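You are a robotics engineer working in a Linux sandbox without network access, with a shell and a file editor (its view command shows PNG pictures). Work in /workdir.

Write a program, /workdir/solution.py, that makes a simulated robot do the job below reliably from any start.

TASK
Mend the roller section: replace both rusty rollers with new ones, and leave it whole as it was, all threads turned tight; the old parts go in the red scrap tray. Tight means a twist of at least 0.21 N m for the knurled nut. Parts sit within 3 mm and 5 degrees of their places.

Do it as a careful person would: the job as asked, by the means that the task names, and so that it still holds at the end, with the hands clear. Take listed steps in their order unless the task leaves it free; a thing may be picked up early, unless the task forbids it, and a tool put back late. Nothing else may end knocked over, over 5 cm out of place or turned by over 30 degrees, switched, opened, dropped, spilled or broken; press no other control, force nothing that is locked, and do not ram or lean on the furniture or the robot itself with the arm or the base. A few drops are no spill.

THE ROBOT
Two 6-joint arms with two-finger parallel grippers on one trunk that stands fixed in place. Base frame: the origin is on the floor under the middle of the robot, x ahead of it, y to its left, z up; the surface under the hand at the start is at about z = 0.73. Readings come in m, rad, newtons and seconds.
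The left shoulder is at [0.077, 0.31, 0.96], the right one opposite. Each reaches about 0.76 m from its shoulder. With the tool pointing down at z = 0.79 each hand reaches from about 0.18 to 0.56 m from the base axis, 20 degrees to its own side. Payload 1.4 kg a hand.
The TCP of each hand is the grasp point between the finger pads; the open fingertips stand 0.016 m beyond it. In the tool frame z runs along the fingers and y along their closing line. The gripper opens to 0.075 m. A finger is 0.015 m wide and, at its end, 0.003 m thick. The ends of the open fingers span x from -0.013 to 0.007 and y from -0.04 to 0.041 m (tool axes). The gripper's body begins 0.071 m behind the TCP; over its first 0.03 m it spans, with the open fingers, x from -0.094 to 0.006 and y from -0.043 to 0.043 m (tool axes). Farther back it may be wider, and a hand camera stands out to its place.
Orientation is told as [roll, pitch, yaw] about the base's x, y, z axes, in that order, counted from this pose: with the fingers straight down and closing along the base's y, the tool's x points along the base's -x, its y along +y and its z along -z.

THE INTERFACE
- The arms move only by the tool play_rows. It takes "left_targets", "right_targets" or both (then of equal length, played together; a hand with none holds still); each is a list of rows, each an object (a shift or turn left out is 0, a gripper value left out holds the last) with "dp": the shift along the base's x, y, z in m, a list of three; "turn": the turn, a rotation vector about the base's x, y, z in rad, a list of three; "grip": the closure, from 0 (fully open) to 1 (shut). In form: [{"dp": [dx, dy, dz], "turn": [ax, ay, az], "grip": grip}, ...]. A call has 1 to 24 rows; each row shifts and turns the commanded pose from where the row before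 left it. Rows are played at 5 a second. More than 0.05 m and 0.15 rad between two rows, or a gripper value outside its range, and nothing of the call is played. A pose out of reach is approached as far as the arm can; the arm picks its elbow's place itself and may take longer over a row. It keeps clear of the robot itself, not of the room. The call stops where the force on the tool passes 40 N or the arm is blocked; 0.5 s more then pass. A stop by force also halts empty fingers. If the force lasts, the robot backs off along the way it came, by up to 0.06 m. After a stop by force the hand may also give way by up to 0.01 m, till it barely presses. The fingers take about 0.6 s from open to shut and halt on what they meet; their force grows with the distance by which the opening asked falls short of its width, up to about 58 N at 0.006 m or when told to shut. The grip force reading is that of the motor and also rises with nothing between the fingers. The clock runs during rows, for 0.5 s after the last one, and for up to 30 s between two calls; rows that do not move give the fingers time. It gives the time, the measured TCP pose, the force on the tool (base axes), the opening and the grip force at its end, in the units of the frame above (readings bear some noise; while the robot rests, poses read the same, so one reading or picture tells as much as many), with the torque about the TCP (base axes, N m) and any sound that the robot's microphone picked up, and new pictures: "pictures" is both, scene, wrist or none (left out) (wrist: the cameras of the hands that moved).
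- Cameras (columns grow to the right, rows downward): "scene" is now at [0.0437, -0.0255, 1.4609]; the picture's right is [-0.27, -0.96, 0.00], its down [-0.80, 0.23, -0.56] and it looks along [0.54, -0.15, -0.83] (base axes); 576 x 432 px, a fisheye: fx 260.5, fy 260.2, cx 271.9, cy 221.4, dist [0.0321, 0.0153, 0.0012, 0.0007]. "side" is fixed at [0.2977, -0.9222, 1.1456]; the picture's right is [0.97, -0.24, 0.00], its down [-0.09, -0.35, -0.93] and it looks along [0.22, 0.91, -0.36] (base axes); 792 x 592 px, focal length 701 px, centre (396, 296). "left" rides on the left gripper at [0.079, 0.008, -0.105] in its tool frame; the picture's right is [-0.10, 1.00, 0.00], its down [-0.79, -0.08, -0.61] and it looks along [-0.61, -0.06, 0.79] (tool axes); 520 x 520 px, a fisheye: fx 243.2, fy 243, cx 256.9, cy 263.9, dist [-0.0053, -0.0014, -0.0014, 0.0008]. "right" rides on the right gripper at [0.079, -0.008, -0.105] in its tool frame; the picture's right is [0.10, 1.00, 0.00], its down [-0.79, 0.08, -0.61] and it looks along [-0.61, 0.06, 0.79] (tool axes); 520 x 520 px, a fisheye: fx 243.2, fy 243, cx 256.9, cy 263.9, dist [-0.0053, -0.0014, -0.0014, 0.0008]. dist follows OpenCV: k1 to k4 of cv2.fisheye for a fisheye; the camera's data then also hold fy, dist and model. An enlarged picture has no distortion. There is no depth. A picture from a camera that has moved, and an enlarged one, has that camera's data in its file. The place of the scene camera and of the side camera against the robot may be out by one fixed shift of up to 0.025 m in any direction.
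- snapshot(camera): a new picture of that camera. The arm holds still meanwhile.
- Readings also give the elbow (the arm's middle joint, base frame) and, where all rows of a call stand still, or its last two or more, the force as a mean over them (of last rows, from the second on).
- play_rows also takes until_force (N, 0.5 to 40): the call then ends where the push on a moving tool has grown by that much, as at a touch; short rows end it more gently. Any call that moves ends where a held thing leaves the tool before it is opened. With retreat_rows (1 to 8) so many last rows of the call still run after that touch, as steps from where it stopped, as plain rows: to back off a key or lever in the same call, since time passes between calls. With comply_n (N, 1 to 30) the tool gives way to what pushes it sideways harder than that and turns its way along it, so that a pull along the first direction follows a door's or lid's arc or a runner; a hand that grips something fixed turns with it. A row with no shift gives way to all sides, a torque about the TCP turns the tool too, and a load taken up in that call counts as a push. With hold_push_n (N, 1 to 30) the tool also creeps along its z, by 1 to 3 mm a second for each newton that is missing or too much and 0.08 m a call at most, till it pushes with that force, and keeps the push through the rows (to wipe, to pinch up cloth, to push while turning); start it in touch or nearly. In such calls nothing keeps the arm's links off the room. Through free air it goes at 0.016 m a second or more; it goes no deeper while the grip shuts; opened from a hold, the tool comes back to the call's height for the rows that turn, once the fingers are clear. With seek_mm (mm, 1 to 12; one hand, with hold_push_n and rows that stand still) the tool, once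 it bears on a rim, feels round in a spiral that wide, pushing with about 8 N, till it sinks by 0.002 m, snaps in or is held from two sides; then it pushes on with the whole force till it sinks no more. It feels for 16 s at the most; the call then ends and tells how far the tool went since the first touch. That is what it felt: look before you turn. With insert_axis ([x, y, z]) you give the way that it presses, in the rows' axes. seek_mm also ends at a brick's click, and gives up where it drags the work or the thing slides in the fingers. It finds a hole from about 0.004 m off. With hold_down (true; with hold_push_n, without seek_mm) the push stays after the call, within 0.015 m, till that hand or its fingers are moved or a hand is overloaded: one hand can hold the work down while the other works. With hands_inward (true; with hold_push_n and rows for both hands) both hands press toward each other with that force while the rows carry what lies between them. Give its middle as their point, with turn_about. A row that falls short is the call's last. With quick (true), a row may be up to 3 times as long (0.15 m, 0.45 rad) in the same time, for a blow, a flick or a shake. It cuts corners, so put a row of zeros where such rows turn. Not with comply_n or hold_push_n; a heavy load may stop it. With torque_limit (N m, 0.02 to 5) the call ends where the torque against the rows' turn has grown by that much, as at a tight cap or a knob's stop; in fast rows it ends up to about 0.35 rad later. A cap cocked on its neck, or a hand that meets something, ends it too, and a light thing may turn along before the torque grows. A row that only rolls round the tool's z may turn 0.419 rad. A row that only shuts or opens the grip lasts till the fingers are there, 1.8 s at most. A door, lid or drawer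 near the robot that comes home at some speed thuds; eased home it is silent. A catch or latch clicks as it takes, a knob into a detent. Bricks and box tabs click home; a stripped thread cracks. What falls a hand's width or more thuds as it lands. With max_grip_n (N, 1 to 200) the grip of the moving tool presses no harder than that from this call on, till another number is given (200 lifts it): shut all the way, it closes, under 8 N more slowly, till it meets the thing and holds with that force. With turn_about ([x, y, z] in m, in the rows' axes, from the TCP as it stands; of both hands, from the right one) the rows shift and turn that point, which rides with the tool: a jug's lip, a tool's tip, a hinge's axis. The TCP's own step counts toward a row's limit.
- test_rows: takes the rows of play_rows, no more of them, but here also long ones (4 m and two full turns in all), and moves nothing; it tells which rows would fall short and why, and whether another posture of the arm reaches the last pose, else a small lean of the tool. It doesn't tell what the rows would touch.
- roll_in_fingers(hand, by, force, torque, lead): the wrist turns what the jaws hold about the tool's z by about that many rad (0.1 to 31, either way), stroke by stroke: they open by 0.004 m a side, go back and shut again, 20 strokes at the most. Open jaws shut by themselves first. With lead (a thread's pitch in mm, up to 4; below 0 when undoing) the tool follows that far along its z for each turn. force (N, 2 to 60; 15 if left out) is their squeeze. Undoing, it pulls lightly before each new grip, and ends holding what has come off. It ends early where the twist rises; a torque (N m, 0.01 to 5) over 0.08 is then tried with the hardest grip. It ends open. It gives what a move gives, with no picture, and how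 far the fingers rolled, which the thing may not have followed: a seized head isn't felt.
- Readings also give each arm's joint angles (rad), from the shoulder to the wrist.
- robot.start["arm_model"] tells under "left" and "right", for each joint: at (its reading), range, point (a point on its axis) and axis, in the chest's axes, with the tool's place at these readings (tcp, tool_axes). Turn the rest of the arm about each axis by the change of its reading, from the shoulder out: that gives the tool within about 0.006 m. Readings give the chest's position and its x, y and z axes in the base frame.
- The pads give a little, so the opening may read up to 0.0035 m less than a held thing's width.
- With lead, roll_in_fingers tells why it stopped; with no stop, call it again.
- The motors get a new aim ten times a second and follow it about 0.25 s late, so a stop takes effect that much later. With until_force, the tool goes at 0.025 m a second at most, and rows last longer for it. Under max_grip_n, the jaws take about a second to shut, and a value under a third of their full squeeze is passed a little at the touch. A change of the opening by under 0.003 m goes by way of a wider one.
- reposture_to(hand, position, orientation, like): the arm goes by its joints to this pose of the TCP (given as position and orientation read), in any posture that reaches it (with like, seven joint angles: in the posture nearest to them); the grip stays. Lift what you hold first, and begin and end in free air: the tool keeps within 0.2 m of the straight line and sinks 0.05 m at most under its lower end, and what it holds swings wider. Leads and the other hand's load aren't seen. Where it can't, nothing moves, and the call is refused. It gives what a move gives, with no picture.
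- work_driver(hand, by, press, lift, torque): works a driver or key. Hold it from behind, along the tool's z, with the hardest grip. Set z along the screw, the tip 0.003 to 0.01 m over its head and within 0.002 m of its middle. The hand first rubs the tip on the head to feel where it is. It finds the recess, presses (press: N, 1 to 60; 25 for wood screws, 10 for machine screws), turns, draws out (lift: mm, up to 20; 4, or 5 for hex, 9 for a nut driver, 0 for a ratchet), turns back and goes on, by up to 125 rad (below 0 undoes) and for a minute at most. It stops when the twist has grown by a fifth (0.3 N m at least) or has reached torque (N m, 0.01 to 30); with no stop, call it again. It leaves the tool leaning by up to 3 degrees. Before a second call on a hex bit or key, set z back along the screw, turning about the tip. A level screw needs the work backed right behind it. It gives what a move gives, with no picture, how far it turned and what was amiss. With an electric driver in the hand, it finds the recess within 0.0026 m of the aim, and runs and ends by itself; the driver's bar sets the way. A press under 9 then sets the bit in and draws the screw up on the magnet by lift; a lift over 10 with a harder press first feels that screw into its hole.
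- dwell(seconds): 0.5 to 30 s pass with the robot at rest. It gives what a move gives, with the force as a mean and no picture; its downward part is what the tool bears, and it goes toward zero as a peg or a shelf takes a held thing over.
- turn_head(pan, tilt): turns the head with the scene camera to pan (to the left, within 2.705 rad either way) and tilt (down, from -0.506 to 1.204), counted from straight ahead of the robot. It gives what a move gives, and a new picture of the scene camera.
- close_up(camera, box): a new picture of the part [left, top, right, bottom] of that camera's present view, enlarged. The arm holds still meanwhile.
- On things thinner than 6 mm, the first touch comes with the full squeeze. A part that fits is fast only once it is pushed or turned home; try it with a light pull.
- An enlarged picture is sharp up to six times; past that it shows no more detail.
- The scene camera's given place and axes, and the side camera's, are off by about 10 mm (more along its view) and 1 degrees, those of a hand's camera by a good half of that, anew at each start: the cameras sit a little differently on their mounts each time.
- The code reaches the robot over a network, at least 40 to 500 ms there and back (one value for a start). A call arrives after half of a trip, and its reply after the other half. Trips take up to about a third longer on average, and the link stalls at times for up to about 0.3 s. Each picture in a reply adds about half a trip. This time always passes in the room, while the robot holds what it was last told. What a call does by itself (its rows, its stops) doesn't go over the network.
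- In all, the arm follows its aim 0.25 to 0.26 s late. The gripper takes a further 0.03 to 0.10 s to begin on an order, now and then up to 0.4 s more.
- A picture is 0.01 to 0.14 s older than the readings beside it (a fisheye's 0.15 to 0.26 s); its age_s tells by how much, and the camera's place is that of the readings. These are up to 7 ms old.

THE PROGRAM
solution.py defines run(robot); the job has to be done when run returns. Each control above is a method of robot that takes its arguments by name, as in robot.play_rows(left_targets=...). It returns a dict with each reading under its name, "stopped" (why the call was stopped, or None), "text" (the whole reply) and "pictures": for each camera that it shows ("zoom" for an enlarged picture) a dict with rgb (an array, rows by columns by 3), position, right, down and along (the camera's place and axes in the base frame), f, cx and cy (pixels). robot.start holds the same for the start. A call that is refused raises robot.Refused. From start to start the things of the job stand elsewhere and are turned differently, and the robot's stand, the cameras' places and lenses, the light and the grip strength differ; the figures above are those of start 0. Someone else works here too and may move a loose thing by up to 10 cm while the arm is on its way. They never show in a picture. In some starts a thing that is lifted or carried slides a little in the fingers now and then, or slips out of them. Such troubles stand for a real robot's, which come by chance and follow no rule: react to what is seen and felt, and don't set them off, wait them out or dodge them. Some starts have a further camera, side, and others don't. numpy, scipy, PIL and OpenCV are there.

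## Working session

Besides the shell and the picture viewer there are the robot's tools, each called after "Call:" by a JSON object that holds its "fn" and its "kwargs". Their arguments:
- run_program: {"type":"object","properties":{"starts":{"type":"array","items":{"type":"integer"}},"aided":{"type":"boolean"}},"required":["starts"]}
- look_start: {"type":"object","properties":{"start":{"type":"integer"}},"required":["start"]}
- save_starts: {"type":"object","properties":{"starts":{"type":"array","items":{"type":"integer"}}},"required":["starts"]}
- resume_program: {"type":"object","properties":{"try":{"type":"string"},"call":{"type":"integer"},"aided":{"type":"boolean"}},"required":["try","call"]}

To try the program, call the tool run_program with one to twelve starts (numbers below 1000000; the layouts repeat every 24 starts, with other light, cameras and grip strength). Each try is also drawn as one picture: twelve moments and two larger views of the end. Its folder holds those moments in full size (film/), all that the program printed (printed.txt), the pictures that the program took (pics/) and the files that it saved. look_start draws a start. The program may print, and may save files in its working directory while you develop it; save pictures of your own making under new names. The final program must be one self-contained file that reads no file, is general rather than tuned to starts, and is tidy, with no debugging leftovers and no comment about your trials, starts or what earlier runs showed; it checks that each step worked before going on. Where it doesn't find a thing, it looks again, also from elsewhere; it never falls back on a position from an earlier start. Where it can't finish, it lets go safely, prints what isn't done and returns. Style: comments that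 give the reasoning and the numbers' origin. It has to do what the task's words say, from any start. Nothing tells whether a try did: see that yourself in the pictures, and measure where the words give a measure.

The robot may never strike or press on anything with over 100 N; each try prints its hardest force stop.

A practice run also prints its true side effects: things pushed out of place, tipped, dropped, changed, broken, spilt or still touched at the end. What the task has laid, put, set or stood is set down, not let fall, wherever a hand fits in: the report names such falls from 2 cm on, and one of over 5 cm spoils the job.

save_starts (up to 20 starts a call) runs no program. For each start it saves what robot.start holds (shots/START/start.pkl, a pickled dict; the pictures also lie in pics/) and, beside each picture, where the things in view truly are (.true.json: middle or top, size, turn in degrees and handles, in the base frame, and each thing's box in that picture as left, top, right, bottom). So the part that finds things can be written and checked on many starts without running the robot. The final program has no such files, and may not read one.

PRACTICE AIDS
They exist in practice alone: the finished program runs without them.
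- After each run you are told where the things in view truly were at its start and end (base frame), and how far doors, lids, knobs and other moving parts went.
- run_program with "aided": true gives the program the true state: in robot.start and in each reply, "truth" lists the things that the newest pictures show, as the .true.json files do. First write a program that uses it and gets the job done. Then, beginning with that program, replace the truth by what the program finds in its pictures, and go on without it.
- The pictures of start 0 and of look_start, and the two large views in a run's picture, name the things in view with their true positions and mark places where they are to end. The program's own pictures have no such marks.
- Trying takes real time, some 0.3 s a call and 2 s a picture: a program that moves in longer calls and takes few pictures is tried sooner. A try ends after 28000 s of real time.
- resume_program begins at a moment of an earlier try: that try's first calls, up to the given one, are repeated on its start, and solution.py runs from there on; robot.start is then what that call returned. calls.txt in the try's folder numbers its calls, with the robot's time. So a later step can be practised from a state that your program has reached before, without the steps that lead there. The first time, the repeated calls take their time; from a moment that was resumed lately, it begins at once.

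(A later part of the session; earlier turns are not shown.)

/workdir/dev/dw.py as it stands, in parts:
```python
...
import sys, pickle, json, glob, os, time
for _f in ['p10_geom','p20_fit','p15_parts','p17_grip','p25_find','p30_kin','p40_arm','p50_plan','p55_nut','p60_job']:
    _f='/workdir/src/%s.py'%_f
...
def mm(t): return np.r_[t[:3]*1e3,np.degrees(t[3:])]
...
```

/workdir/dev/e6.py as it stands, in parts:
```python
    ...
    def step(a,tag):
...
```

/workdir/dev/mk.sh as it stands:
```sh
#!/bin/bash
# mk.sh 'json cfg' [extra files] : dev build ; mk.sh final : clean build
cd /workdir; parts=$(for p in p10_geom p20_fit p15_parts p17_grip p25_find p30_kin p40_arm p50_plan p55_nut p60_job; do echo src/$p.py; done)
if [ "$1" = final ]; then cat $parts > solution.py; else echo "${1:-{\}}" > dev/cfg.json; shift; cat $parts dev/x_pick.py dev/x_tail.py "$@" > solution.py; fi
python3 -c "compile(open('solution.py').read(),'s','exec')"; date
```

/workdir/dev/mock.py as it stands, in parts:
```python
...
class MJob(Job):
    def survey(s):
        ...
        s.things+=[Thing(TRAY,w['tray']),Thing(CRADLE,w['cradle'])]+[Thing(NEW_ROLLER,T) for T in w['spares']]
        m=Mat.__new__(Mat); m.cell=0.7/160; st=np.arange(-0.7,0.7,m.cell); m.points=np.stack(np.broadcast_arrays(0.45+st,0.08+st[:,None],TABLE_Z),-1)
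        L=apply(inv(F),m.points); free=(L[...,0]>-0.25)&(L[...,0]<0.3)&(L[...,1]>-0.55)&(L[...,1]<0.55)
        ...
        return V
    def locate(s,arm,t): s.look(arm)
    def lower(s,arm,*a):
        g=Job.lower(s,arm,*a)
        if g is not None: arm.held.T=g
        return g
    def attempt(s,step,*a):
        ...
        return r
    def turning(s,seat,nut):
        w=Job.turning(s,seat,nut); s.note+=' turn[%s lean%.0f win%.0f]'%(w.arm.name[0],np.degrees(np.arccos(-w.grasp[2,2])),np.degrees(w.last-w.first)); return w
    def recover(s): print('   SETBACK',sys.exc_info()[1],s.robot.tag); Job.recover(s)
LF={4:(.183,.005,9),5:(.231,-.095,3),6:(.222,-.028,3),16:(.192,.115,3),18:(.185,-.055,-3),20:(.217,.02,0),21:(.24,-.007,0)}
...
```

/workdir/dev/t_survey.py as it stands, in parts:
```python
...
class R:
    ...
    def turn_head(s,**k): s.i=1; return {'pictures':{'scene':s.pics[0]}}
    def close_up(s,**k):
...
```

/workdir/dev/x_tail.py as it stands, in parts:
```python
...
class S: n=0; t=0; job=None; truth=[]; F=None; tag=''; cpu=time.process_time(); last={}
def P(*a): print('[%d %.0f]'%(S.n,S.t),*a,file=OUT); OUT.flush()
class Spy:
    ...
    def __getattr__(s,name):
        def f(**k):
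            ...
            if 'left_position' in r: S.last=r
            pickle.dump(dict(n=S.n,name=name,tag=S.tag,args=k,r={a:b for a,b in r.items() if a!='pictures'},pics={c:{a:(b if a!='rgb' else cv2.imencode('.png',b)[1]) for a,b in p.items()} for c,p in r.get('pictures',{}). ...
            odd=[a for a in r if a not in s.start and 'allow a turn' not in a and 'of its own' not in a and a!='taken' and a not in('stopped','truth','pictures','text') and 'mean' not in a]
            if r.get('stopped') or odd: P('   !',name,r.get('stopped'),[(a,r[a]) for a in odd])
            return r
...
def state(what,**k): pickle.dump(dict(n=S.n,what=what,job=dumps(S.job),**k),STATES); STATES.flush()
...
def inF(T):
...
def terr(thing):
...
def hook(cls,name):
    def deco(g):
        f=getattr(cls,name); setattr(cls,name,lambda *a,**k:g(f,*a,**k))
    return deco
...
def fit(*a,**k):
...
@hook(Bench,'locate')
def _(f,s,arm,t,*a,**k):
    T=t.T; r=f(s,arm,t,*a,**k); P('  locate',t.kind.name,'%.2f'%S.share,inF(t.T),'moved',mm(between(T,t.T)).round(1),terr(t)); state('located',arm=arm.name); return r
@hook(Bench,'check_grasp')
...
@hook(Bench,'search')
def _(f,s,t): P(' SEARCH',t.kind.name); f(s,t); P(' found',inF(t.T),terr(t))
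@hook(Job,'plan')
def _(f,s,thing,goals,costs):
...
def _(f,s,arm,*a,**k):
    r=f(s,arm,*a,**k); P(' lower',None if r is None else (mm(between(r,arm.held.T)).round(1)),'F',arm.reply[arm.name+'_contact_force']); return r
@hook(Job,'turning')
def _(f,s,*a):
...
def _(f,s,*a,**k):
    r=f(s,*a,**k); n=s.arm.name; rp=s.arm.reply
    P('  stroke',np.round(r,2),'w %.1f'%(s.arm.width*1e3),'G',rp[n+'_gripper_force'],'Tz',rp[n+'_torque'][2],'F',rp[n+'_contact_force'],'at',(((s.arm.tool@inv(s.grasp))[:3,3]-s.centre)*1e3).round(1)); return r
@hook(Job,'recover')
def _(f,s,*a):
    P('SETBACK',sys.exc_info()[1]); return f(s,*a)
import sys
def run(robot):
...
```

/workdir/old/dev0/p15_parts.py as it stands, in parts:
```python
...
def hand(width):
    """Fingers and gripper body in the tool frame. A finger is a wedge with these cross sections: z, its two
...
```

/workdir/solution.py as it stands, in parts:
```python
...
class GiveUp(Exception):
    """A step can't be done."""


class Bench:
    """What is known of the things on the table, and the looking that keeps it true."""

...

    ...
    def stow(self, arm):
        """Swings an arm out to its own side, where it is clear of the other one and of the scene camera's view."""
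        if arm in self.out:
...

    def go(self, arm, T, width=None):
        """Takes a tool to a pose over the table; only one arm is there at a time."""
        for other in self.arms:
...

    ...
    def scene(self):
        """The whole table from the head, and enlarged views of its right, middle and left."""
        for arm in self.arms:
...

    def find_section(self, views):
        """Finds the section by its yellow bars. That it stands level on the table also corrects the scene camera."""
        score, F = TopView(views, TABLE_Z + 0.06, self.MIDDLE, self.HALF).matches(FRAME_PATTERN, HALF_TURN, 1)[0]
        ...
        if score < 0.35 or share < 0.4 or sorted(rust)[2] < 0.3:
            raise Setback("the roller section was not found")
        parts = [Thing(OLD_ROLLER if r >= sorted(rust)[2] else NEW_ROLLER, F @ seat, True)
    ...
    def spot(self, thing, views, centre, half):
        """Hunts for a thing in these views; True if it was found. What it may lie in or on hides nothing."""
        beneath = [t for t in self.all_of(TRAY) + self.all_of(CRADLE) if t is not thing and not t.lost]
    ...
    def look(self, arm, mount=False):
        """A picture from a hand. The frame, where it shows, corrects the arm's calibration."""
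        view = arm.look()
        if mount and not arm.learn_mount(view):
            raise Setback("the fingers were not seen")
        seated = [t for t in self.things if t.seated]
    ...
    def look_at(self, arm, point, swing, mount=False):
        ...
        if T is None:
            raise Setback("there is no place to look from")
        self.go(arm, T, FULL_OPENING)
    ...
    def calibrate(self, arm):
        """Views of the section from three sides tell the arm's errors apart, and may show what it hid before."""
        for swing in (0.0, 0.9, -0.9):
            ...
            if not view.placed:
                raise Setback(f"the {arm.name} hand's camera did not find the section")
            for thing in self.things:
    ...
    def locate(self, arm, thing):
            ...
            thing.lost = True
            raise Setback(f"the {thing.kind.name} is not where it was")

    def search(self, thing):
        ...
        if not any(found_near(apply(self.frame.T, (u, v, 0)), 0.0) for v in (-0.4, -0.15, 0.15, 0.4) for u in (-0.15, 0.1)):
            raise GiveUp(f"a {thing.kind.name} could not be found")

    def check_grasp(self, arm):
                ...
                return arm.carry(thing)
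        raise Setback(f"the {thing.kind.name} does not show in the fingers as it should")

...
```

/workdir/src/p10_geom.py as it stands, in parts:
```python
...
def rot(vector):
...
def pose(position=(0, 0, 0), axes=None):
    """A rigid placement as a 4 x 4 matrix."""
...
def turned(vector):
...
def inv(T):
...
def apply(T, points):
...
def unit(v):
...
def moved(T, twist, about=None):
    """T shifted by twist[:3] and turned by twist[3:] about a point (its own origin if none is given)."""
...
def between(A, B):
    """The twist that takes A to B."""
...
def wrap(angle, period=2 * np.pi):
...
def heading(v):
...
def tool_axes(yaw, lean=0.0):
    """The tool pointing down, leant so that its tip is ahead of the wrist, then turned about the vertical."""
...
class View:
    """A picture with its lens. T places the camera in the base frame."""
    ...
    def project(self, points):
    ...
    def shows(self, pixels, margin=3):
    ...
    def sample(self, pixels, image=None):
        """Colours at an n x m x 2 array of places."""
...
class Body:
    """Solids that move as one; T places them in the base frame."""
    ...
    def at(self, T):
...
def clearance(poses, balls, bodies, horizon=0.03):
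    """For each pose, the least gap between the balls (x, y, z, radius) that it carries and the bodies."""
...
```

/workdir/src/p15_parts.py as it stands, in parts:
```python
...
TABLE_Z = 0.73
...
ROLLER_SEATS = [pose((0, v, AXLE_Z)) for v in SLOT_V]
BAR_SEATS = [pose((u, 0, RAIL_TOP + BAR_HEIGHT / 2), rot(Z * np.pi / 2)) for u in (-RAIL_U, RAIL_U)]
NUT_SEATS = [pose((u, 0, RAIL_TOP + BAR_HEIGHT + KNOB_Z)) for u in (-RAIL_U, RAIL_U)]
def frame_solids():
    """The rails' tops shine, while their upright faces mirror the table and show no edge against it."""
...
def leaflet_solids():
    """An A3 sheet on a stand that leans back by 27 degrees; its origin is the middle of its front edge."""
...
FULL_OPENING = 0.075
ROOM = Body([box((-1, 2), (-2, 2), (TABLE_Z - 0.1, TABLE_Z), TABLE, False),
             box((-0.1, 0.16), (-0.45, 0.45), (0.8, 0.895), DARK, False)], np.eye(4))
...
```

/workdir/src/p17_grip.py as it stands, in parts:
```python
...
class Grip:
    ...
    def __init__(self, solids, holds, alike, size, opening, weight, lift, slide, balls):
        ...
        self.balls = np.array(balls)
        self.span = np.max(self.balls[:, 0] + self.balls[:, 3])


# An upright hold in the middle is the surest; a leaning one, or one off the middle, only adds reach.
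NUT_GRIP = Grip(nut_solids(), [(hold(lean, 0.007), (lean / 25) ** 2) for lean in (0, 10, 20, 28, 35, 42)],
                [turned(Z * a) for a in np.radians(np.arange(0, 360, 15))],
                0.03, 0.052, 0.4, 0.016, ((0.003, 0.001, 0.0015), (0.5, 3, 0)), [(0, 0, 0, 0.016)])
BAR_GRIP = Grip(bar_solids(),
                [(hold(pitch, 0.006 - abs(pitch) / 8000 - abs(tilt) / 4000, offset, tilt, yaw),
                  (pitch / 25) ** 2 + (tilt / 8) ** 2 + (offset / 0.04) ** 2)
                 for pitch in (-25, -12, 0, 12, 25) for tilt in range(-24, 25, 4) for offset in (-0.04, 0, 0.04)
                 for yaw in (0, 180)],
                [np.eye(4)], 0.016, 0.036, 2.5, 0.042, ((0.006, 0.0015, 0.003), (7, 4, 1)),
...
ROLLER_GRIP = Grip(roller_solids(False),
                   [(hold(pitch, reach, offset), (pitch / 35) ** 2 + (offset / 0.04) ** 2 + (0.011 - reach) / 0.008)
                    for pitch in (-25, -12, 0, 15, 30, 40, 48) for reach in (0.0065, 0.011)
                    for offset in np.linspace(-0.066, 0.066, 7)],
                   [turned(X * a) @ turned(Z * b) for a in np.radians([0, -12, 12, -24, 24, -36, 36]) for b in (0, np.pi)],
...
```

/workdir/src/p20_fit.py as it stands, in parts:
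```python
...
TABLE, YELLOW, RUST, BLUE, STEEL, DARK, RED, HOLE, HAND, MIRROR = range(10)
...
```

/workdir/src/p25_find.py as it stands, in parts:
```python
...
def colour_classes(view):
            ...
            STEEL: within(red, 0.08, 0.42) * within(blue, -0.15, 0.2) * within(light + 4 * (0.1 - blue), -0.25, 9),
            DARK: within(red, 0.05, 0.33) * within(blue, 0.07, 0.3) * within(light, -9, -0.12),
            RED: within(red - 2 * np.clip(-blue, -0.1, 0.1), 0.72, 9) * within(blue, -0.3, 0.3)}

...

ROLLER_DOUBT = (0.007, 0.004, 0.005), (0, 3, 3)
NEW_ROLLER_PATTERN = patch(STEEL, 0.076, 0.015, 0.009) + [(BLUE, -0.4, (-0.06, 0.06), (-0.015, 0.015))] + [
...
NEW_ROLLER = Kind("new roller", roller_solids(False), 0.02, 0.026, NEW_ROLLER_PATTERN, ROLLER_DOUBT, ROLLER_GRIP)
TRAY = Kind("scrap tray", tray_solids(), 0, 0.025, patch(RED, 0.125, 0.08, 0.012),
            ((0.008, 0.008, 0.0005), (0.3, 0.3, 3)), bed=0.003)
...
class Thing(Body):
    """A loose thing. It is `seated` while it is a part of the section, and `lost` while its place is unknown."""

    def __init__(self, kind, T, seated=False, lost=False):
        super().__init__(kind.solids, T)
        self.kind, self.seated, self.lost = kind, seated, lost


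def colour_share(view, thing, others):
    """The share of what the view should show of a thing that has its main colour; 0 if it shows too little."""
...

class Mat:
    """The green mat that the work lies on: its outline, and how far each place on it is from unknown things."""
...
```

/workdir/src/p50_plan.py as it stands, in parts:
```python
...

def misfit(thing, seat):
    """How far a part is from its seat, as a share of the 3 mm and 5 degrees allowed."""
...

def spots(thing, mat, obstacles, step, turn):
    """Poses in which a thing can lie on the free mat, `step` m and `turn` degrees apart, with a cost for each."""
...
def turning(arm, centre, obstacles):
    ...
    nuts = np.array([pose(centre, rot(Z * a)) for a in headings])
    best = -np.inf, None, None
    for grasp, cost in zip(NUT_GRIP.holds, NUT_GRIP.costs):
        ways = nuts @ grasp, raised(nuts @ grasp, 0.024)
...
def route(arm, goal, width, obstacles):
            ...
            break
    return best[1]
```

```bash
cd /workdir; cat > src/p55_nut.py <<'E'


# The studs are M8 with the standard pitch; a nut is free once it has risen by 7.5 mm.
THREAD_PITCH = 0.00125
THREAD_TURNS = 6
# The twist grows by about 0.9 N m for each radian past the seat. The joints' friction adds up to 0.15 N m to its
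# reading, so this reading leaves a good margin over the 0.21 N m asked for.
TIGHT_READING = 0.45


class Wrench:
    """Turns a nut about its stud, stroke by stroke, within a window of headings."""

    def __init__(self, arm, nut, grasp, window):
        self.arm, self.nut, self.grasp = arm, nut, grasp
        self.first, self.last = window
        self.middle = np.mean(window)
        self.turns = (nut.T[2, 3] - nut.home[2, 3]) / THREAD_PITCH

    def nut_at(self, angle, turns):
        return pose(self.nut.home[:3, 3] + np.clip(turns, 0, THREAD_TURNS) * THREAD_PITCH * Z, rot(Z * angle))

    @property
    def angle(self):
        return self.middle + wrap(heading((self.arm.tool @ inv(self.grasp))[:3, 0]) - self.middle)

    def arc(self, end, pitched, step, sink=0.0):
        """Postures from here to a heading, which follow the thread if `pitched`. A leaning hand swings the whole
        arm, so it takes smaller steps."""
        start = self.angle
        step /= 1 + 2 * np.arccos(-self.grasp[2, 2])
        poses = np.array([self.nut_at(a, self.turns + pitched * (a - start) / (2 * np.pi)) @ self.grasp
                          for a in np.linspace(start, end, 2 + int(abs(end - start) / step))])
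        poses[1:, 2, 3] -= sink
        return [self.arm.cal.angles(T) for T in poses]

    def swing(self, end):
        """Opens the fingers and takes them around the knob to a heading."""
        postures = self.arc(end, False, 0.36)
        self.arm.follow(postures[:1] * 2 + postures, 1, NUT_GRIP.opening, free=False, quick=True)

    def stroke(self, end, step=0.36, sink=0.0, **options):
        """Grips the knob and turns it to a heading; False if the twist ended that early."""
        start, postures = self.angle, self.arc(end, True, step, sink)
        wait = 3 if self.arm.width > NUT_GRIP.size + 0.003 else 0
        try:
            self.arm.follow(postures[:1] * wait + postures[1:], 2, 0.0, free=False, quick=True, **options)
        except Setback:
            if "torque" not in (self.arm.reply["stopped"] or ""):
                raise
        finally:
            self.turns += (self.angle - start) / (2 * np.pi)
            self.nut.T = self.nut_at(0, self.turns)
        if not NUT_GRIP.fits(self.arm.width):
            raise Setback("the fingers lost the nut")
        return not self.arm.reply["stopped"]

    def comes_off(self):
        """A light pull: the soft arm gives about 15 N if the nut stays. If it comes, the hand now carries it."""
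        arm, before = self.arm, self.arm.tool
        arm.glide(raised(before, 0.02), 0.04, free=False)
        if arm.tool[2, 3] - before[2, 3] < 0.009:
            arm.glide(before, 0.05, free=False, rest=1)
            return False
        self.nut.T, self.nut.seated = arm.tool @ inv(self.grasp), False
        arm.carry(self.nut)
        return True

    def undo(self):
        """Unscrews the nut. Near the thread's end the fingers open only after a pull has shown that it holds."""
        while self.turns < 2 * THREAD_TURNS:
            self.swing(self.first)
            self.stroke(self.last)
            if self.turns > THREAD_TURNS - 0.5 and self.comes_off():
                return
        raise Setback("the nut does not come off")

    def catch(self):
        """Turns a nut that rests on its stud, pressing a little, until the thread holds it."""
        self.turns = THREAD_TURNS
        while self.stroke(self.first, sink=0.004, torque_limit=0.3) and self.turns > THREAD_TURNS - 1.4:
            self.swing(self.last)
        if self.comes_off():
            raise Setback("the nut did not catch the thread")

    def do_up(self):
        """Runs the nut down, slowly near its seat since a stop takes effect late, and tightens it in small steps."""
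        while self.turns > -THREAD_TURNS / 2:
            self.swing(self.last)
            if not self.stroke(self.first, 0.36 if self.turns > 1.3 else 0.18, torque_limit=0.2):
                self.swing(self.last)
                for _ in range(7):
                    self.stroke(self.angle - 0.12)
                    if self.arm.reply[self.arm.name + "_torque"][2] > TIGHT_READING:
                        return
        raise Setback("the nut does not get tight")
E
python3 - <<'E'
p='/workdir/src/p17_grip.py'; s=open(p).read()
s=s.replace('''        self.span = np.max(self.balls[:, 0] + self.balls[:, 3])
''','''        self.span = np.max(self.balls[:, 0] + self.balls[:, 3])

    def fits(self, width):
        """Whether shut fingers at this width hold such a thing; the pads give, so it reads up to 3.5 mm too thin."""
        return -0.0045 < width - self.size < 0.004
''')
open(p,'w').write(s)

p='/workdir/src/p25_find.py'; s=open(p).read()
s=s.replace('''            DARK: within(red, 0.05, 0.33) * within(blue, 0.07, 0.3) * within(light, -9, -0.12),
''','''            DARK: within(red, 0.05, 0.36) * within(blue + 0.12 * (light < -0.55), 0.07, 0.42) * within(light, -9, -0.12),
''')
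a=s.index('def colour_share'); b=s.index('class Mat')
s=s[:a]+'''def showing(view, thing, others):
    """Of 400 places within a thing's bounds, the pixels at which the view should show its main stuff."""
    points = apply(thing.T, thing.low + np.random.default_rng(0).random((400, 3)) * (thing.high - thing.low))
    pixels = view.project(points)
    _, stuff, owner = cast(view.T[:3, 3], unit(points - view.T[:3, 3]), [thing, *others])
    return pixels[(owner == 0) & (stuff == thing.solids[0].stuff) & view.shows(pixels)]


def colour_share(view, thing, others):
    """The share of what the view should show of a thing that has its main colour; 0 if it shows too little."""
    pixels = showing(view, thing, others)
    return view.sample(pixels[None], colour_classes(view)[thing.solids[0].stuff]).mean() if len(pixels) > 25 else 0.0


def refine(view, thing, others, doubt=None):
    """The thing's pose fitted to the view near where it is believed to be, and the share of its edges found
    there, which is 0 if it isn't there. The prior also allows for some error in the camera's place."""
    root = spread(*doubt, thing.T) if doubt else np.hstack([spread(*thing.kind.doubt, thing.T),
                                                            spread((0.003, 0.003, 0.0005), 0)[:, :3]])
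    motion, share, _ = fit(view, [thing], others, thing.T[:3, 3], root)
    T = motion @ thing.T
    return T, share if share > 0.45 and colour_share(view, thing.at(T), others) > 0.45 else 0.0


def hunt(views, kind, known, beneath, centre, half, mat):
    """Where the views show a thing of this kind on the mat around a place, apart from the `known` bodies and
    maybe on those `beneath`; None unless a candidate's edges bear it out or its colours are beyond doubt."""
    top = TopView(views, TABLE_Z + kind.level, centre, half, known)
    best = 0.0, None
    for score, T in top.matches(kind.pattern, kind.turns, 4):
        seeing = [view for view in views if view.shows(view.project(T[:3, 3]), 5)]
        if score < 0.2 or not seeing or not mat.holds(T[:3, 3]):
            continue
        beds = [b.kind.bed for b in beneath if np.all(np.abs(apply(inv(b.T), T[:3, 3])[:2]) < b.high[:2] - 0.01)]
        T[2, 3] = TABLE_Z + kind.rest + max(beds, default=0) * (kind.grip is not None)
        view = max(seeing, key=lambda v: v.f[0] * v.shows(v.project(apply(T, kind.solids[0].corners))).mean())
        fitted, share = refine(view, Thing(kind, T), known + beneath)
        if share:
            # The distance is the least sure part of a fit, and nothing sinks into what it lies on.
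            ray = fitted[:3, 3] - view.T[:3, 3]
            T = pose(ray * max(0, T[2, 3] - fitted[2, 3]) / ray[2]) @ fitted
        if (share or score > 0.92) and score + share > best[0]:
            best = score + share, T
    return best[1] if best[0] > 0.95 or best[0] > 0.92 and not share else None


'''+s[b:]
s=s.replace("return best[1] if best[0] > 0.95 or best[0] > 0.92 and not share else None","return best[1]").replace("best = 0.0, None\n    for score, T in top","best = 0.92, None\n    for score, T in top").replace("if (share or score > 0.92) and score + share > best[0]:","if score + share > best[0]:")
s=s.replace('''patch(RED, 0.125, 0.08, 0.012)''','patch(RED, 0.123, 0.078, 0.012)')
s=s.replace('''    """A loose thing. It is `seated` while it is a part of the section, and `lost` while its place is unknown."""

    def __init__(self, kind, T, seated=False, lost=False):
        super().__init__(kind.solids, T)
        self.kind, self.seated, self.lost = kind, seated, lost
''','''    """A loose thing. It is `seated` while it is a part of the section, and `lost` while its place is unknown;
    a part's `home` is its pose in the whole section."""

    def __init__(self, kind, T, seated=False, lost=False):
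        super().__init__(kind.solids, T)
        self.kind, self.seated, self.lost, self.home = kind, seated, lost, None
''')
open(p,'w').write(s)
E
cat > src/p58_bench.py <<'E'


class GiveUp(Exception):
    """A step can't be done."""


class Bench:
    """What is known of the things on the table, and the looking that keeps it true."""

    # The square of the table that the arms can reach.
    MIDDLE, HALF = np.array([0.45, 0.08]), 0.7

    def __init__(self, robot):
        self.robot = robot
        self.arms = [Arm(robot, name) for name in ("right", "left")]
        self.out = list(self.arms)
        self.fixtures, self.things, self.spares, self.reserved = [ROOM], [], [], {}
        self.frame, self.mat = None, None
        self.scene_fix = np.eye(4)
        self.setbacks = 0

    def bodies(self, *without):
        return [b for b in self.fixtures + [t for t in self.things if not t.lost] if b not in without]

    def all_of(self, kind):
        return [t for t in self.things if t.kind is kind]

    def varied(self, choices):
        """The choices in an order that changes with each setback, so that a new try looks from elsewhere."""
        return np.roll(choices, -self.setbacks)

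    def travel(self, arm, q, width=None):
        arm.follow(route(arm, q, max(arm.width, width or 0), self.bodies(arm.held)), width=width)

    def stow(self, arm):
        """Swings an arm out to its own side, where it is clear of the other one and of the scene camera's view."""
        if arm in self.out:
            yaw = np.sign(arm.chain.base[1]) * np.radians(75)
            place = arm.chain.base + rot(Z * yaw) @ (0.33, 0, 0.08)
            self.travel(arm, arm.cal.angles(pose(place, tool_axes(yaw, 0.26))))
            self.out.remove(arm)

    def go(self, arm, T, width=None):
        """Takes a tool to a pose over the table; only one arm is there at a time."""
        for other in self.arms:
            if other is not arm:
                self.stow(other)
        self.out = [arm]
        self.travel(arm, arm.cal.angles(T), width)

    def enlarged(self, whole, points):
        pixels = whole.project(points)
        corners = np.clip([pixels.min(0), pixels.max(0)], 0, np.array(whole.rgb.shape[1::-1]) - 1).astype(int)
        view = View(self.robot.close_up(camera="scene", box=corners.ravel().tolist())["pictures"]["zoom"])
        view.T = self.scene_fix @ view.T
        return view

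    def scene(self):
        """The whole table from the head, and enlarged views of its right, middle and left."""
        for arm in self.arms:
            self.stow(arm)
        whole = View(self.robot.turn_head(pan=float(self.varied((0.1, -0.1, 0.3))[0]), tilt=1.0)["pictures"]["scene"])
        whole.T = self.scene_fix @ whole.T
        return [whole] + [self.enlarged(whole, [(x, y, TABLE_Z) for x in (0.15, 0.45, 0.8) for y in ys])
                          for ys in ((-0.65, -0.15), (-0.25, 0.3), (0.2, 0.8))]

    def find_section(self, views):
        """Finds the section by its yellow bars. That it stands level on the table also corrects the scene camera."""
        score, F = TopView(views, TABLE_Z + 0.06, self.MIDDLE, self.HALF).matches(FRAME_PATTERN, HALF_TURN, 1)[0]
        F[2, 3] = TABLE_Z
        if F[:2, 0] @ F[:2, 3] < 0:
            F = F @ turned(Z * np.pi)
        view = self.enlarged(views[0], apply(F, [(u, v, 0.03) for u in (-0.16, 0.16) for v in (-0.22, 0.22)]))
        fixed = [Body(frame_solids(), F)] + [Thing(BAR, F @ seat, True) for seat in BAR_SEATS]
        motion, share, _ = fit(view, fixed, [], F[:3, 3], spread((0.012, 0.012, 0.015), (1, 1, 2)))
        F = motion @ F
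        rust = [colour_share(view, Thing(OLD_ROLLER, F @ seat), []) for seat in ROLLER_SEATS]
        if score < 0.35 or share < 0.4 or sorted(rust)[2] < 0.3:
            raise Setback("the roller section was not found")
        parts = [Thing(OLD_ROLLER if r >= sorted(rust)[2] else NEW_ROLLER, F @ seat, True)
                 for r, seat in zip(rust, ROLLER_SEATS)]
        parts += [Thing(kind, F @ seat, True) for kind, seats in ((BAR, BAR_SEATS), (NUT, NUT_SEATS)) for seat in seats]
        frame = Body(frame_solids(), F)
        motion = fit(view, [frame, *parts], [], F[:3, 3], spread(0.005, 1), np.zeros(6))[0]
        F = motion @ F
        level = moved(np.eye(4), np.r_[0, 0, 0, np.cross(F[:3, 2], Z)], view.T[:3, 3])
        level = raised(level, TABLE_Z - apply(level, F[:3, 3])[2])
        for body in (frame, *parts):
            body.home = body.T = level @ motion @ body.T
        for each in views:
            each.T = level @ each.T
        self.scene_fix, self.frame = level @ self.scene_fix, frame
        self.fixtures, self.things = [ROOM, frame], parts

    def survey(self):
        views = self.scene()
        self.find_section(views)
        self.mat = Mat(views, self.MIDDLE, self.HALF)
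        # The leaflet stands behind the section and faces the robot; it is only an obstacle.
        top = TopView(views, TABLE_Z, apply(self.frame.T, (0.18, 0, 0)), 0.4, self.bodies(ROOM))
        score, T = top.matches(LEAFLET_PATTERN, heading(self.frame.T[:3, 0]) + np.radians(np.arange(-24, 25, 3)), 1)[0]
        if score > 0.3:
            self.fixtures.append(Body(leaflet_solids(), T))
        loose = [Thing(kind, self.frame.T, lost=True) for kind in (TRAY, CRADLE, NEW_ROLLER, NEW_ROLLER)]
        self.things += loose
        self.spares = loose[2:]
        # Spares and their cradle may cover each other, so what was missed gets a second look.
        for thing in 2 * loose:
            if thing.lost:
                self.spot(thing, views, self.MIDDLE, self.HALF)
        self.mat.survey(self.bodies(ROOM))

    def others(self, thing):
        """What may hide a thing in a picture."""
        return self.bodies(thing, ROOM) + [arm.body() for arm in self.out]

    def empty_seats(self, thing):
        """The places in the section that such a thing fits and that no other one fills."""
        seats = {NUT_GRIP: NUT_SEATS, BAR_GRIP: BAR_SEATS, ROLLER_GRIP: ROLLER_SEATS}.get(thing.kind.grip, [])
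        taken = [t.T[:3, 3] for t in self.things if t.kind.grip is thing.kind.grip and t is not thing and not t.lost]
        return [T for T in (self.frame.T @ seat for seat in seats)
                if all(np.linalg.norm(place - T[:3, 3]) > 0.02 for place in taken)]

    def spot(self, thing, views, centre, half):
        """Hunts for a thing in these views; True if it was found. What it may lie in or on hides nothing."""
        beneath = [t for t in self.things if t.kind.bed and t is not thing and not t.lost]
        known = [body for body in self.others(thing) if body not in beneath]
        T = hunt(views, thing.kind, known, beneath, centre, half, self.mat)
        if T is not None:
            thing.T, thing.lost = T, False
        return T is not None

    def spot_seated(self, thing, view):
        """Whether the view shows a part in one of its seats; a nut may stand higher on its stud."""
        for seat in self.empty_seats(thing):
            T, share = refine(view, Thing(thing.kind, raised(seat, 0.003 * (thing.kind is NUT))), self.others(thing),
                              ON_STUD if thing.kind is NUT else None)
            if share > 0.6 and np.linalg.norm(T[:2, 3] - seat[:2, 3]) < 0.004 and T[2, 3] - seat[2, 3] < 0.011:
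                thing.T, thing.lost, thing.seated = T, False, thing.kind is NUT
                return True
        return False

    def look(self, arm, mount=False):
        """A picture from a hand. The frame, where it shows, corrects the arm's calibration."""
        view = arm.look()
        if mount and not arm.learn_mount(view):
            raise Setback("the fingers were not seen")
        seated = [t for t in self.things if t.seated]
        exact = [self.frame] + [t for t in seated if t.kind is BAR]
        rough = [t for t in seated if t not in exact]
        view.placed = arm.learn_pose(view, exact, rough, self.bodies(ROOM, *exact, *rough))
        return view

    def look_at(self, point, swing, arm=None, mount=False):
        arm = arm or self.nearest_arm(point)
        T = vantage(arm, point, swing, self.bodies())
        if T is None:
            raise Setback("there is no place to look from")
        self.go(arm, T, FULL_OPENING)
        return self.look(arm, mount)

    def calibrate(self, arm):
        """Views of the section from three sides tell the arm's errors apart, and may show what it hid before."""
        arm.cal = Calibration(arm.chain, arm.cal.mount)
        for i, swing in enumerate(self.varied((0.0, 0.9, -0.9))):
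            view = self.look_at(self.frame.T[:3, 3], swing, arm, i == 0)
            if not view.placed:
                raise Setback(f"the {arm.name} hand's camera did not find the section")
            for thing in self.things:
                if thing.lost and thing.kind is not CRADLE and i > 0:
                    self.spot(thing, [view], self.frame.T[:3, 3], 0.35)

    def nearest_arm(self, point):
        return min(self.arms, key=lambda arm: np.linalg.norm(point - arm.chain.base))

    def locate(self, view, thing):
        """Brings a thing's place up to date from a hand's view; a loose one may have been moved by a hand's width."""
        T, share = refine(view, thing, self.others(thing), ON_STUD if thing.seated and thing.kind is NUT else None)
        if share:
            thing.T = T
        elif thing.seated or not self.spot(thing, [view], thing.T[:3, 3], 0.28):
            thing.lost, thing.seated = True, False
            raise Setback(f"the {thing.kind.name} is not where it was")

    def changes(self, view, point, but):
        """Whether the view shows that one of the loose things around a point has been moved, which is noted."""
        changed = False
        for thing in self.things:
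            before, others = thing.T, self.others(thing)
            if thing is but or thing.seated or thing.lost or np.linalg.norm(before[:3, 3] - point) > 0.3:
                continue
            if len(showing(view, thing, others)) > 150:
                T, share = refine(view, thing, others)
                if share > 0.6:
                    thing.T = T
                elif not self.spot(thing, [view], before[:3, 3], 0.26):
                    continue
                if apart(before, thing) > 0.008:
                    changed = True
                else:
                    thing.T = before
        return changed

    def search(self, thing):
        """Looks for a thing if it is lost: around its last place, from the head, then all over the mat."""
        def found_near(point, swing):
            view = self.look_at(point, swing)
            return self.spot_seated(thing, view) or self.spot(thing, [view], point, 0.35)

        if not thing.lost or any(found_near(thing.T[:3, 3], swing) for swing in self.varied((0.0, 0.8, -0.8))):
            return
        if self.spot(thing, self.scene(), self.MIDDLE, self.HALF):
            return
        places = [apply(self.frame.T, (u, v, 0)) for v in (-0.4, -0.15, 0.15, 0.4) for u in (-0.15, 0.1)]
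        if not any(found_near(place, 0.0) for place in places):
            raise GiveUp(f"a {thing.kind.name} could not be found")

    def check_grasp(self, arm):
        """Measures how the held thing sits in the fingers; returns the view."""
        thing, view = arm.held, self.look(arm)
        root = spread(*thing.kind.grip.slide, arm.tool)
        root[:3] += np.cross(root[3:].T, thing.T[:3, 3] - arm.tool[:3, 3]).T
        fits = []
        for scale in (1, 2.5):
            fits.append(fit(view, [thing], self.others(thing), thing.T[:3, 3], scale * root))
            if fits[-1][1] > 0.7:
                break
        motion, share, _ = max(fits, key=lambda found: found[1])
        if share < 0.4:
            raise Setback(f"the {thing.kind.name} does not show in the fingers as it should")
        thing.T = motion @ thing.T
        arm.carry(thing)
        return view
E
cat > src/p60_job.py <<'E'


class Job(Bench):
    """The moves of the repair. Each step starts from what is known, so that it can be begun again at any point."""

    def attempt(self, step, *args):
        """Does a step, with new tries after setbacks."""
        for self.setbacks in range(9):
            try:
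                if self.setbacks:
                    self.recover()
                return step(*args)
            except Setback as setback:
                reason = str(setback)
        raise GiveUp(reason)

    def recover(self):
        """Brings the working hand into free air, with its load if it still has it."""
        for arm in self.out:
            if arm.held and not arm.held.kind.grip.fits(arm.width):
                arm.held.lost = True
                arm.carry(None)
            if not arm.held and arm.reply[arm.name + "_gripper_force"] > 5:
                arm.set_width(min(arm.width + 0.018, FULL_OPENING))
            if arm.tool[2, 3] < TABLE_Z + 0.12 or not arm.aim_known:
                above = lifted(arm, arm.q, 0.05)
                arm.follow(route(arm, above, arm.width, []) + arm.run_up(above))

    def holder(self, thing):
        return next((arm for arm in self.arms if arm.held is thing), None)

    def reach(self, arm, thing, T):
        """Puts the open fingers around a thing at the tool pose T, which follows the thing if that is a little off.
        False if something has been moved by more, so that the way has to be planned anew."""
        grip, before = thing.kind.grip, thing.T
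        self.go(arm, T @ BACK, grip.opening)
        view = self.look(arm)
        if not thing.seated or thing.kind is NUT:
            self.locate(view, thing)
        if miss(before, thing.T, grip.span) > 0.006 or self.changes(view, T[:3, 3], thing):
            return False
        T = thing.T @ inv(before) @ T
        arm.settle(T @ BACK, 0.002, 0.03)
        arm.glide(T, 0.04)
        if miss(arm.tool, T, 0.03) > 0.006:
            raise Setback(f"the fingers did not get around the {thing.kind.name}")
        return True

    def seize(self, arm, thing):
        """Grips a thing and lifts it clear; one that sticks is let be."""
        grip, start, height = thing.kind.grip, arm.tool, thing.T[2, 3]
        arm.set_width(0.0)
        if not grip.fits(arm.width):
            raise Setback(f"the fingers did not close on the {thing.kind.name}")
        arm.carry(thing)
        thing.seated = False
        arm.glide(raised(arm.tool, grip.lift), 0.03, free=False)
        if thing.T[2, 3] - height < 0.5 * grip.lift:
            arm.glide(start, 0.03, free=False)
            self.let_go(arm, grip)
            raise Setback(f"the {thing.kind.name} sticks")
        self.check_grasp(arm)

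    def lower(self, arm, goals, costs, within):
        """Sets the held thing down at the best of some poses, aimed to `within` m. False if none is in reach, and
        None if something there has been moved."""
        thing, grip = arm.held, arm.held.kind.grip
        cost = strain(arm, goals @ inv(arm.grasp), grip, self.bodies(thing), costs)
        if not np.isfinite(cost.min()):
            return False
        goal = goals[cost.argmin()]
        above = raised(goal, grip.lift)
        self.go(arm, above @ inv(arm.grasp))
        if self.changes(self.check_grasp(arm), goal[:3, 3], thing):
            return None
        for _ in range(3):
            if miss(thing.T, above, grip.span) < within:
                break
            arm.settle(above @ inv(arm.grasp), within, grip.span)
            self.check_grasp(arm)
        arm.glide(raised(goal, -0.002) @ inv(arm.grasp), 0.025, free=False, rest=1)
        arm.glide(raised(goal, -0.002) @ inv(arm.grasp), 0.025, free=False, push=3.0)
        if thing.T[2, 3] - goal[2, 3] > 0.002 + within:
            raise Setback(f"the {thing.kind.name} did not go down into its place")
        return True

    def let_go(self, arm, grip):
        arm.carry(None)
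        arm.set_width(grip.opening)
        arm.glide(arm.tool @ BACK, 0.06)

    def places(self, thing, step=0.015, turn=15):
        """Free places on the mat for a thing; near ones are the cheaper."""
        kept_free = [body for owner, body in self.reserved.items() if owner is not thing]
        poses, costs = spots(thing, self.mat, self.bodies(thing) + kept_free, step, turn)
        costs += 5 * np.linalg.norm(poses[:, :3, 3] - thing.T[:3, 3], axis=1)
        costs += 0.5 * (1 - poses[:, :3, 0] @ thing.T[:3, 0])
        kept = np.argsort(costs)[:300]
        return poses[kept], costs[kept]

    def plan(self, thing, goals, costs):
        """The arm and the tool pose to take a thing with, and where that arm is to put it: at the goals if one arm
        can do it all, else at a stop from which either can take it on."""
        grip, obstacles = thing.kind.grip, self.bodies(thing)
        thing.T = raised(thing.T, max(0, TABLE_Z + thing.kind.rest - thing.T[2, 3]))
        options = []
        for arm in self.arms:
            cost, tools = best_holds(arm, grip, thing.T[None], [0], goals, obstacles)
            cost += costs + (arm not in self.out)
            options.append((cost.min(), arm, tools[cost.argmin()], goals, costs))
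        # A way that strains the arm badly is worse than a second pick, which counts as 6.
        if min(option[0] for option in options) > 12:
            stops, onward = self.places(thing, 0.04, 30)
            empty = self.empty_seats(thing) if grip is ROLLER_GRIP else []
            stops, onward = np.array([*stops, *empty]), np.r_[onward, np.zeros(len(empty))]
            onward += 6 + np.min([best_holds(arm, grip, goals, costs, stops, obstacles)[0] for arm in self.arms], 0)
            for arm in self.arms:
                cost, tools = best_holds(arm, grip, thing.T[None], [0], stops, obstacles)
                options.append(((cost + onward).min(), arm, tools[(cost + onward).argmin()], stops, onward))
        best = min(options, key=lambda option: option[0])
        if not np.isfinite(best[0]):
            raise Setback(f"no way was found to move the {thing.kind.name}")
        return best[1:]

    def move(self, thing, choose_goals, within, done):
        """Takes a thing toward the poses that `choose_goals` gives with their costs, until it is seen to be `done`."""
        grip = thing.kind.grip
        for _ in range(10):
            self.search(thing)
            arm = self.holder(thing)
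            if arm is None and done(thing):
                return
            stops, costs = goals, _ = choose_goals(thing)
            if arm is None:
                arm, T, stops, costs = self.plan(thing, goals, costs)
                if not self.reach(arm, thing, T):
                    continue
                self.seize(arm, thing)
            down = self.lower(arm, *variants(grip, stops, costs), within if stops is goals else 0.002)
            if down is False:
                down = self.lower(arm, *variants(grip, *self.places(thing, 0.03, 30)), 0.004)
            if down:
                self.let_go(arm, grip)
                self.locate(self.look(arm), thing)
        raise Setback(f"the {thing.kind.name} did not get to its place")

    def reserve(self, bar):
        """Keeps a place free for a long thing, lest small ones are parked in the middle of it."""
        poses, costs = self.places(bar)
        others = self.bodies(bar, *self.all_of(NUT))
        costs += np.min([best_holds(arm, BAR_GRIP, bar.T[None], [0], poses, others)[0] for arm in self.arms], 0)
        self.reserved[bar] = bar.at(poses[costs.argmin()])

    def park(self, thing):
        """Lays a part on the mat, clear of the section."""
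        def parked(thing):
            clear = clearance(thing.T[None], thing.kind.grip.balls, [self.frame])[0] > 0.004
            return clear and thing.T[2, 3] < TABLE_Z + thing.kind.rest + 0.008

        self.move(thing, self.places, 0.004, parked)
        self.reserved.pop(thing, None)

    def scrap(self, roller):
        tray, olds = self.all_of(TRAY)[0], self.all_of(OLD_ROLLER)

        def inside(thing):
            """Both ends of the axle are within the walls and under their rim."""
            return np.all(np.abs(apply(inv(tray.T) @ thing.T, (-0.1 * X, 0.1 * X))) < (0.121, 0.076, 0.04))

        def goals(thing):
            poses, costs = tray_places(self.arms, tray, self.bodies(thing), not any(map(inside, olds)))
            if not len(poses):
                raise Setback("there is no room in the tray")
            return poses, costs

        if self.holder(roller) is None:
            self.search(tray)
            self.locate(self.look_at(tray.T[:3, 3], self.varied((0.0, 0.6, -0.6))[0]), tray)
        self.move(roller, goals, 0.004, inside)

    def seat(self, part, within):
        """Puts a part in its place in the section and makes sure that it sits there."""
        self.move(part, lambda thing: (thing.home[None], np.zeros(1)), within, lambda thing: misfit(thing) < 1)
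        part.seated = True
        if part.kind is BAR:
            part.T = part.home

    def wrench(self, nut):
        options = [(*turning(arm, nut.home[:3, 3], self.bodies(nut)), arm) for arm in self.arms]
        merit, grasp, window, arm = max(options, key=lambda option: option[0] + (option[3] in self.out))
        if grasp is None:
            raise GiveUp("a nut is out of reach")
        return Wrench(arm, nut, grasp, window)

    def wrench_on(self, nut):
        """A hand around a nut that is on its stud."""
        wrench = self.wrench(nut)
        if not self.reach(wrench.arm, nut, wrench.nut_at(wrench.middle, wrench.turns) @ wrench.grasp):
            raise Setback("the nut is not as it was")
        wrench.turns = (nut.T[2, 3] - nut.home[2, 3]) / THREAD_PITCH
        return wrench

    def take_off(self, nut):
        self.search(nut)
        if nut.seated:
            wrench = self.wrench_on(nut)
            wrench.undo()
            self.check_grasp(wrench.arm)
        self.park(nut)

    def put_on(self, nut):
        """Brings a nut to its stud and starts it on the thread."""
        wrench = self.wrench(nut)
        arm = wrench.arm
        if self.holder(nut) is None:
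            cost = strain(arm, nut.T @ NUT_GRIP.alike @ wrench.grasp, NUT_GRIP, self.bodies(nut))
            nut.T = nut.T @ NUT_GRIP.alike[cost.argmin()]
            if not self.reach(arm, nut, nut.T @ wrench.grasp):
                raise Setback("the nut has been moved")
            self.seize(arm, nut)
        # The nearer to the window's end it goes on, the longer is the first stroke, which has to catch the thread.
        starts = np.array([wrench.nut_at(a, THREAD_TURNS) for a in np.linspace(wrench.last, wrench.middle, 6)])
        if not self.lower(arm, starts, 0.3 * np.arange(6), 0.0006):
            raise Setback("the nut can't be brought over its stud")
        arm.carry(None)
        nut.seated = True
        wrench.catch()
        return wrench

    def screw_on(self, nut):
        self.search(nut)
        wrench = self.wrench_on(nut) if nut.seated else self.put_on(nut)
        wrench.do_up()
        wrench.swing(wrench.middle)
        wrench.arm.glide(wrench.arm.tool @ BACK, 0.06)
        self.locate(self.look(wrench.arm), nut)
        if misfit(nut) > 0.8:
            self.wrench_on(nut).undo()
            raise Setback("the nut jammed above its seat")

    def steps(self):
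        """The repair as (what is to be done, step, arguments); the parts are known after the first step."""
        yield "find the parts", self.survey
        for arm in sorted(self.arms, key=lambda arm: -np.linalg.norm(self.frame.T[:3, 3] - arm.chain.base)):
            yield "measure the arms", self.calibrate, arm
        for thing in self.spares + self.all_of(TRAY):
            yield "find the parts", self.search, thing
        nuts, bars, olds = (self.all_of(kind) for kind in (NUT, BAR, OLD_ROLLER))
        for bar in bars[::-1]:
            yield "find room for the bars", self.reserve, bar
        for nut in nuts:
            yield "take the nuts off", self.take_off, nut
        for bar in bars:
            yield "take the bars off", self.park, bar
        for old in olds:
            yield "put the rusty rollers in the tray", self.scrap, old
        if self.spares[0].home is None:
            # The seats are in the order of v, so the spares' ways don't cross.
            self.spares.sort(key=lambda spare: apply(inv(self.frame.T), spare.T[:3, 3])[1])
        for spare, old in zip(self.spares, olds):
            spare.home = old.home
            yield "fit the new rollers", self.seat, spare, 0.0015
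        for bar in bars[::-1]:
            yield "put the bars back", self.seat, bar, 0.0008
        for nut in nuts[::-1]:
            yield "screw the nuts tight", self.screw_on, nut
        for arm in self.arms:
            yield "clear the hands", self.stow, arm


def run(robot):
    job = Job(robot)
    for task, *step in job.steps():
        try:
            job.attempt(*step)
        except GiveUp as reason:
            print(f"Not done: could not {task} ({reason}).")
            return
E
python3 - <<'E'
p='/workdir/src/p50_plan.py'; s=open(p).read()
a=s.index('def misfit'); b=s.index('def spots')
s=s[:a]+'''def misfit(part):
    """How far a part is from its home, as a share of the 3 mm and 5 degrees allowed."""
    axis = 2 if part.kind is NUT else 0
    angle = np.arcsin(min(1, np.linalg.norm(np.cross(part.T[:3, axis], part.home[:3, axis]))))
    return max(np.linalg.norm(part.T[:3, 3] - part.home[:3, 3]) / 0.003, np.degrees(angle) / 5)


def apart(T, thing):
    """How far a thing's middle or its ends are from where the pose T would put them, either way round."""
    skew = np.linalg.norm(np.cross(T[:3, 0], thing.T[:3, 0])) * (thing.kind is not NUT)
    return np.linalg.norm(T[:3, 3] - thing.T[:3, 3]) + skew * thing.high[0]


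'''+s[b:]
s=s.replace('''    best = -np.inf, None
    for rise in (0, 0.025''','''    # Someone may have put a loose thing anywhere on the table, so ways stay above the tallest of them.
    obstacles = obstacles and [*obstacles, ROOM.at(pose(0.03 * Z))]
    best = -np.inf, None
    for rise in (0, 0.025''')
open(p,'w').write(s)
p='/workdir/src/p25_find.py'; s=open(p).read()
s=s.replace('''ROLLER_DOUBT = ''','''ON_STUD = (0.0006, 0.0006, 0.003), (0.5, 0.5, 0)
ROLLER_DOUBT = ''',1)
open(p,'w').write(s)
p='/workdir/src/p50_plan.py'; s=open(p).read()
s=s.replace("ROOM.at(pose(0.03 * Z))]","Body(ROOM.solids[:1], pose(0.03 * Z))]")
open(p,'w').write(s)

p='/workdir/dev/x_tail.py'; s=open(p).read()
s=s.replace('''def _(f,s,arm,t,*a,**k):
    T=t.T; r=f(s,arm,t,*a,**k); P('  locate',t.kind.name,'%.2f'%S.share,inF(t.T),'moved',mm(between(T,t.T)).round(1),terr(t)); state('located',arm=arm.name); return r''','''def _(f,s,view,t):
    T=t.T; r=f(s,view,t); P('  locate',t.kind.name,'%.2f'%S.share,inF(t.T),'moved',mm(between(T,t.T)).round(1),terr(t)); state('located',arm=s.out[0].name); return r
@hook(Bench,'changes')
def _(f,s,*a):
    b=[t.T for t in s.things]; r=f(s,*a)
    for T,t in zip(b,s.things):
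        if T is not t.T: P('  CHANGE',t.kind.name,inF(T),'->',inF(t.T),terr(t))
    return r''')
s=s.replace('''def _(f,s,t): P(' SEARCH',t.kind.name); f(s,t); P(' found',inF(t.T),terr(t))''','''def _(f,s,t):
    if t.lost: P(' SEARCH',t.kind.name); f(s,t); P(' found',inF(t.T),terr(t))''')
s=s.replace('''    r=f(s,arm,*a,**k); P(' lower',None if r is None else (mm(between(r,arm.held.T)).round(1)),'F',arm.reply[arm.name+'_contact_force']); return r''','''    t=arm.held; r='failed'
    try: r=f(s,arm,*a,**k); return r
    finally: P(' lower',r,inF(t.T),'F',arm.reply[arm.name+'_contact_force'])''')
s=s.replace("@hook(Job,'turning')","@hook(Job,'wrench')")
s=s.replace('''P('  stroke',np.round(r,2),''','''P('  stroke','' if r else 'STALL','%.2f'%s.turns,''').replace("[:3,3]-s.centre)","[:3,3]-s.nut.home[:3,3])")
s=s.replace('''@hook(Job,'recover')
def _(f,s,*a):
    P('SETBACK',sys.exc_info()[1]); return f(s,*a)
import sys''','''@hook(Setback,'__init__')
def _(f,s,*a):
    if 'torque' not in a[0]: P('SETBACK',a[0][:90])
    return f(s,*a)
@hook(Wrench,'comes_off')
def _(f,s):
    z=s.arm.tool[2,3]; g=s.arm.glide; zs=[]
    def spy(*a,**k): g(*a,**k); zs.append((round((s.arm.tool[2,3]-z)*1e3,1),s.arm.reply[s.arm.name+'_contact_force'][2]))
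    s.arm.glide=spy
    try: r=f(s)
    finally: del s.arm.glide
    P('  pull',r,*['%.1f mm %.0f N;'%q for q in zs]); return r''')
s=s.replace("setattr(cls,name,lambda *a,**k:g(f,*a,**k))","h=lambda *a,**k:g(f,*a,**k); h.__name__=name; setattr(cls,name,h)")
s=s.replace("P('   !',name,r.get('stopped'),[(a,r[a]) for a in odd])","P('   !',(r.get('stopped') or '')[:130],[(a,r[a]) for a in odd])").replace("a!='taken'","a not in ('taken','stops so far')")
open(p,'w').write(s)
E
sed -i 's/p55_nut p60_job/p55_nut p58_bench p60_job/' dev/mk.sh; sed -i "s/'p55_nut','p60_job'/'p55_nut','p58_bench','p60_job'/" dev/dw.py
python3 - <<'E'
p='/workdir/dev/mock.py'; s=open(p).read()
s=s.replace("        m=Mat.__new__","        for t in s.things: t.home=t.T if t.seated else None\n        s.spares=s.things[-2:]\n        m=Mat.__new__")
s=s.replace("    def locate(s,arm,t): s.look(arm)\n","    def locate(s,v,t): pass\n    def changes(s,*a): return False\n")
s=s.replace('''        g=Job.lower(s,arm,*a)
        if g is not None: arm.held.T=g
''','''        g=Job.lower(s,arm,*a)
        if g: arm.held.T=raised(arm.held.T,0.002); arm.carry(arm.held)
''')
s=s.replace("def turning(s,seat,nut):\n        w=Job.turning(s,seat,nut)","def wrench(s,nut):\n        w=Job.wrench(s,nut)")
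s=s.replace("    def recover(s)","    def calibrate(s,arm):\n        for sw in (0,.9,-.9): s.look_at(s.frame.T[:3,3],sw,arm)\n    def recover(s)")
s=s.replace("LF={","""_co=Wrench.comes_off
Wrench.comes_off=lambda s: s.turns>6.2 and _co(s)
_st=Wrench.stroke
def _stroke(s,*a,**k):
    _st(s,*a,**k); s.arm.reply[s.arm.name+'_torque']=[0,0,0.5*(s.turns<0)]; return s.turns>0 or 'torque_limit' not in k
Wrench.stroke=_stroke
LF={""")
open(p,'w').write(s)
E
python3 dev/mock.py 1 & python3 dev/mock.py 4; wait
```

```text
   HAND TOUCH -2.3 put the bars back
4 robot 1014s calls 299 pics 58 cpu 30s  turn[r lean0 win230] turn[r lean35 win80] bar[r off-5 p12 t0](-217,-7,90) bar[r off-0 p12 t16](-165,-34,-90) rus[r off-4 p15 t0]{0,27,-9} rus[r off-5 p15 t12]{0,-40,-0} new[r off26 p-15 t0] new[l off-26 p15 t0] bar[r off-0 p12 t16] bar[r off-3 p-0 t-0] turn[r lean35 win80] turn[r lean0 win230]
1 robot 766s calls 222 pics 56 cpu 33s  turn[r lean0 win240] turn[r lean0 win230] bar[r off-1 p-12 t0](-172,16,90) bar[r off-5 p12 t0](142,-10,-90) rus[r off-3 p0 t0]{0,-40,0} rus[r off-3 p0 t0]{-0,27,0} new[r off5 p-30 t0] new[l off-3 p0 t0] bar[r off-5 p12 t0] bar[r off-1 p-12 t0] turn[r lean0 win230] turn[r lean0 win240]
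```

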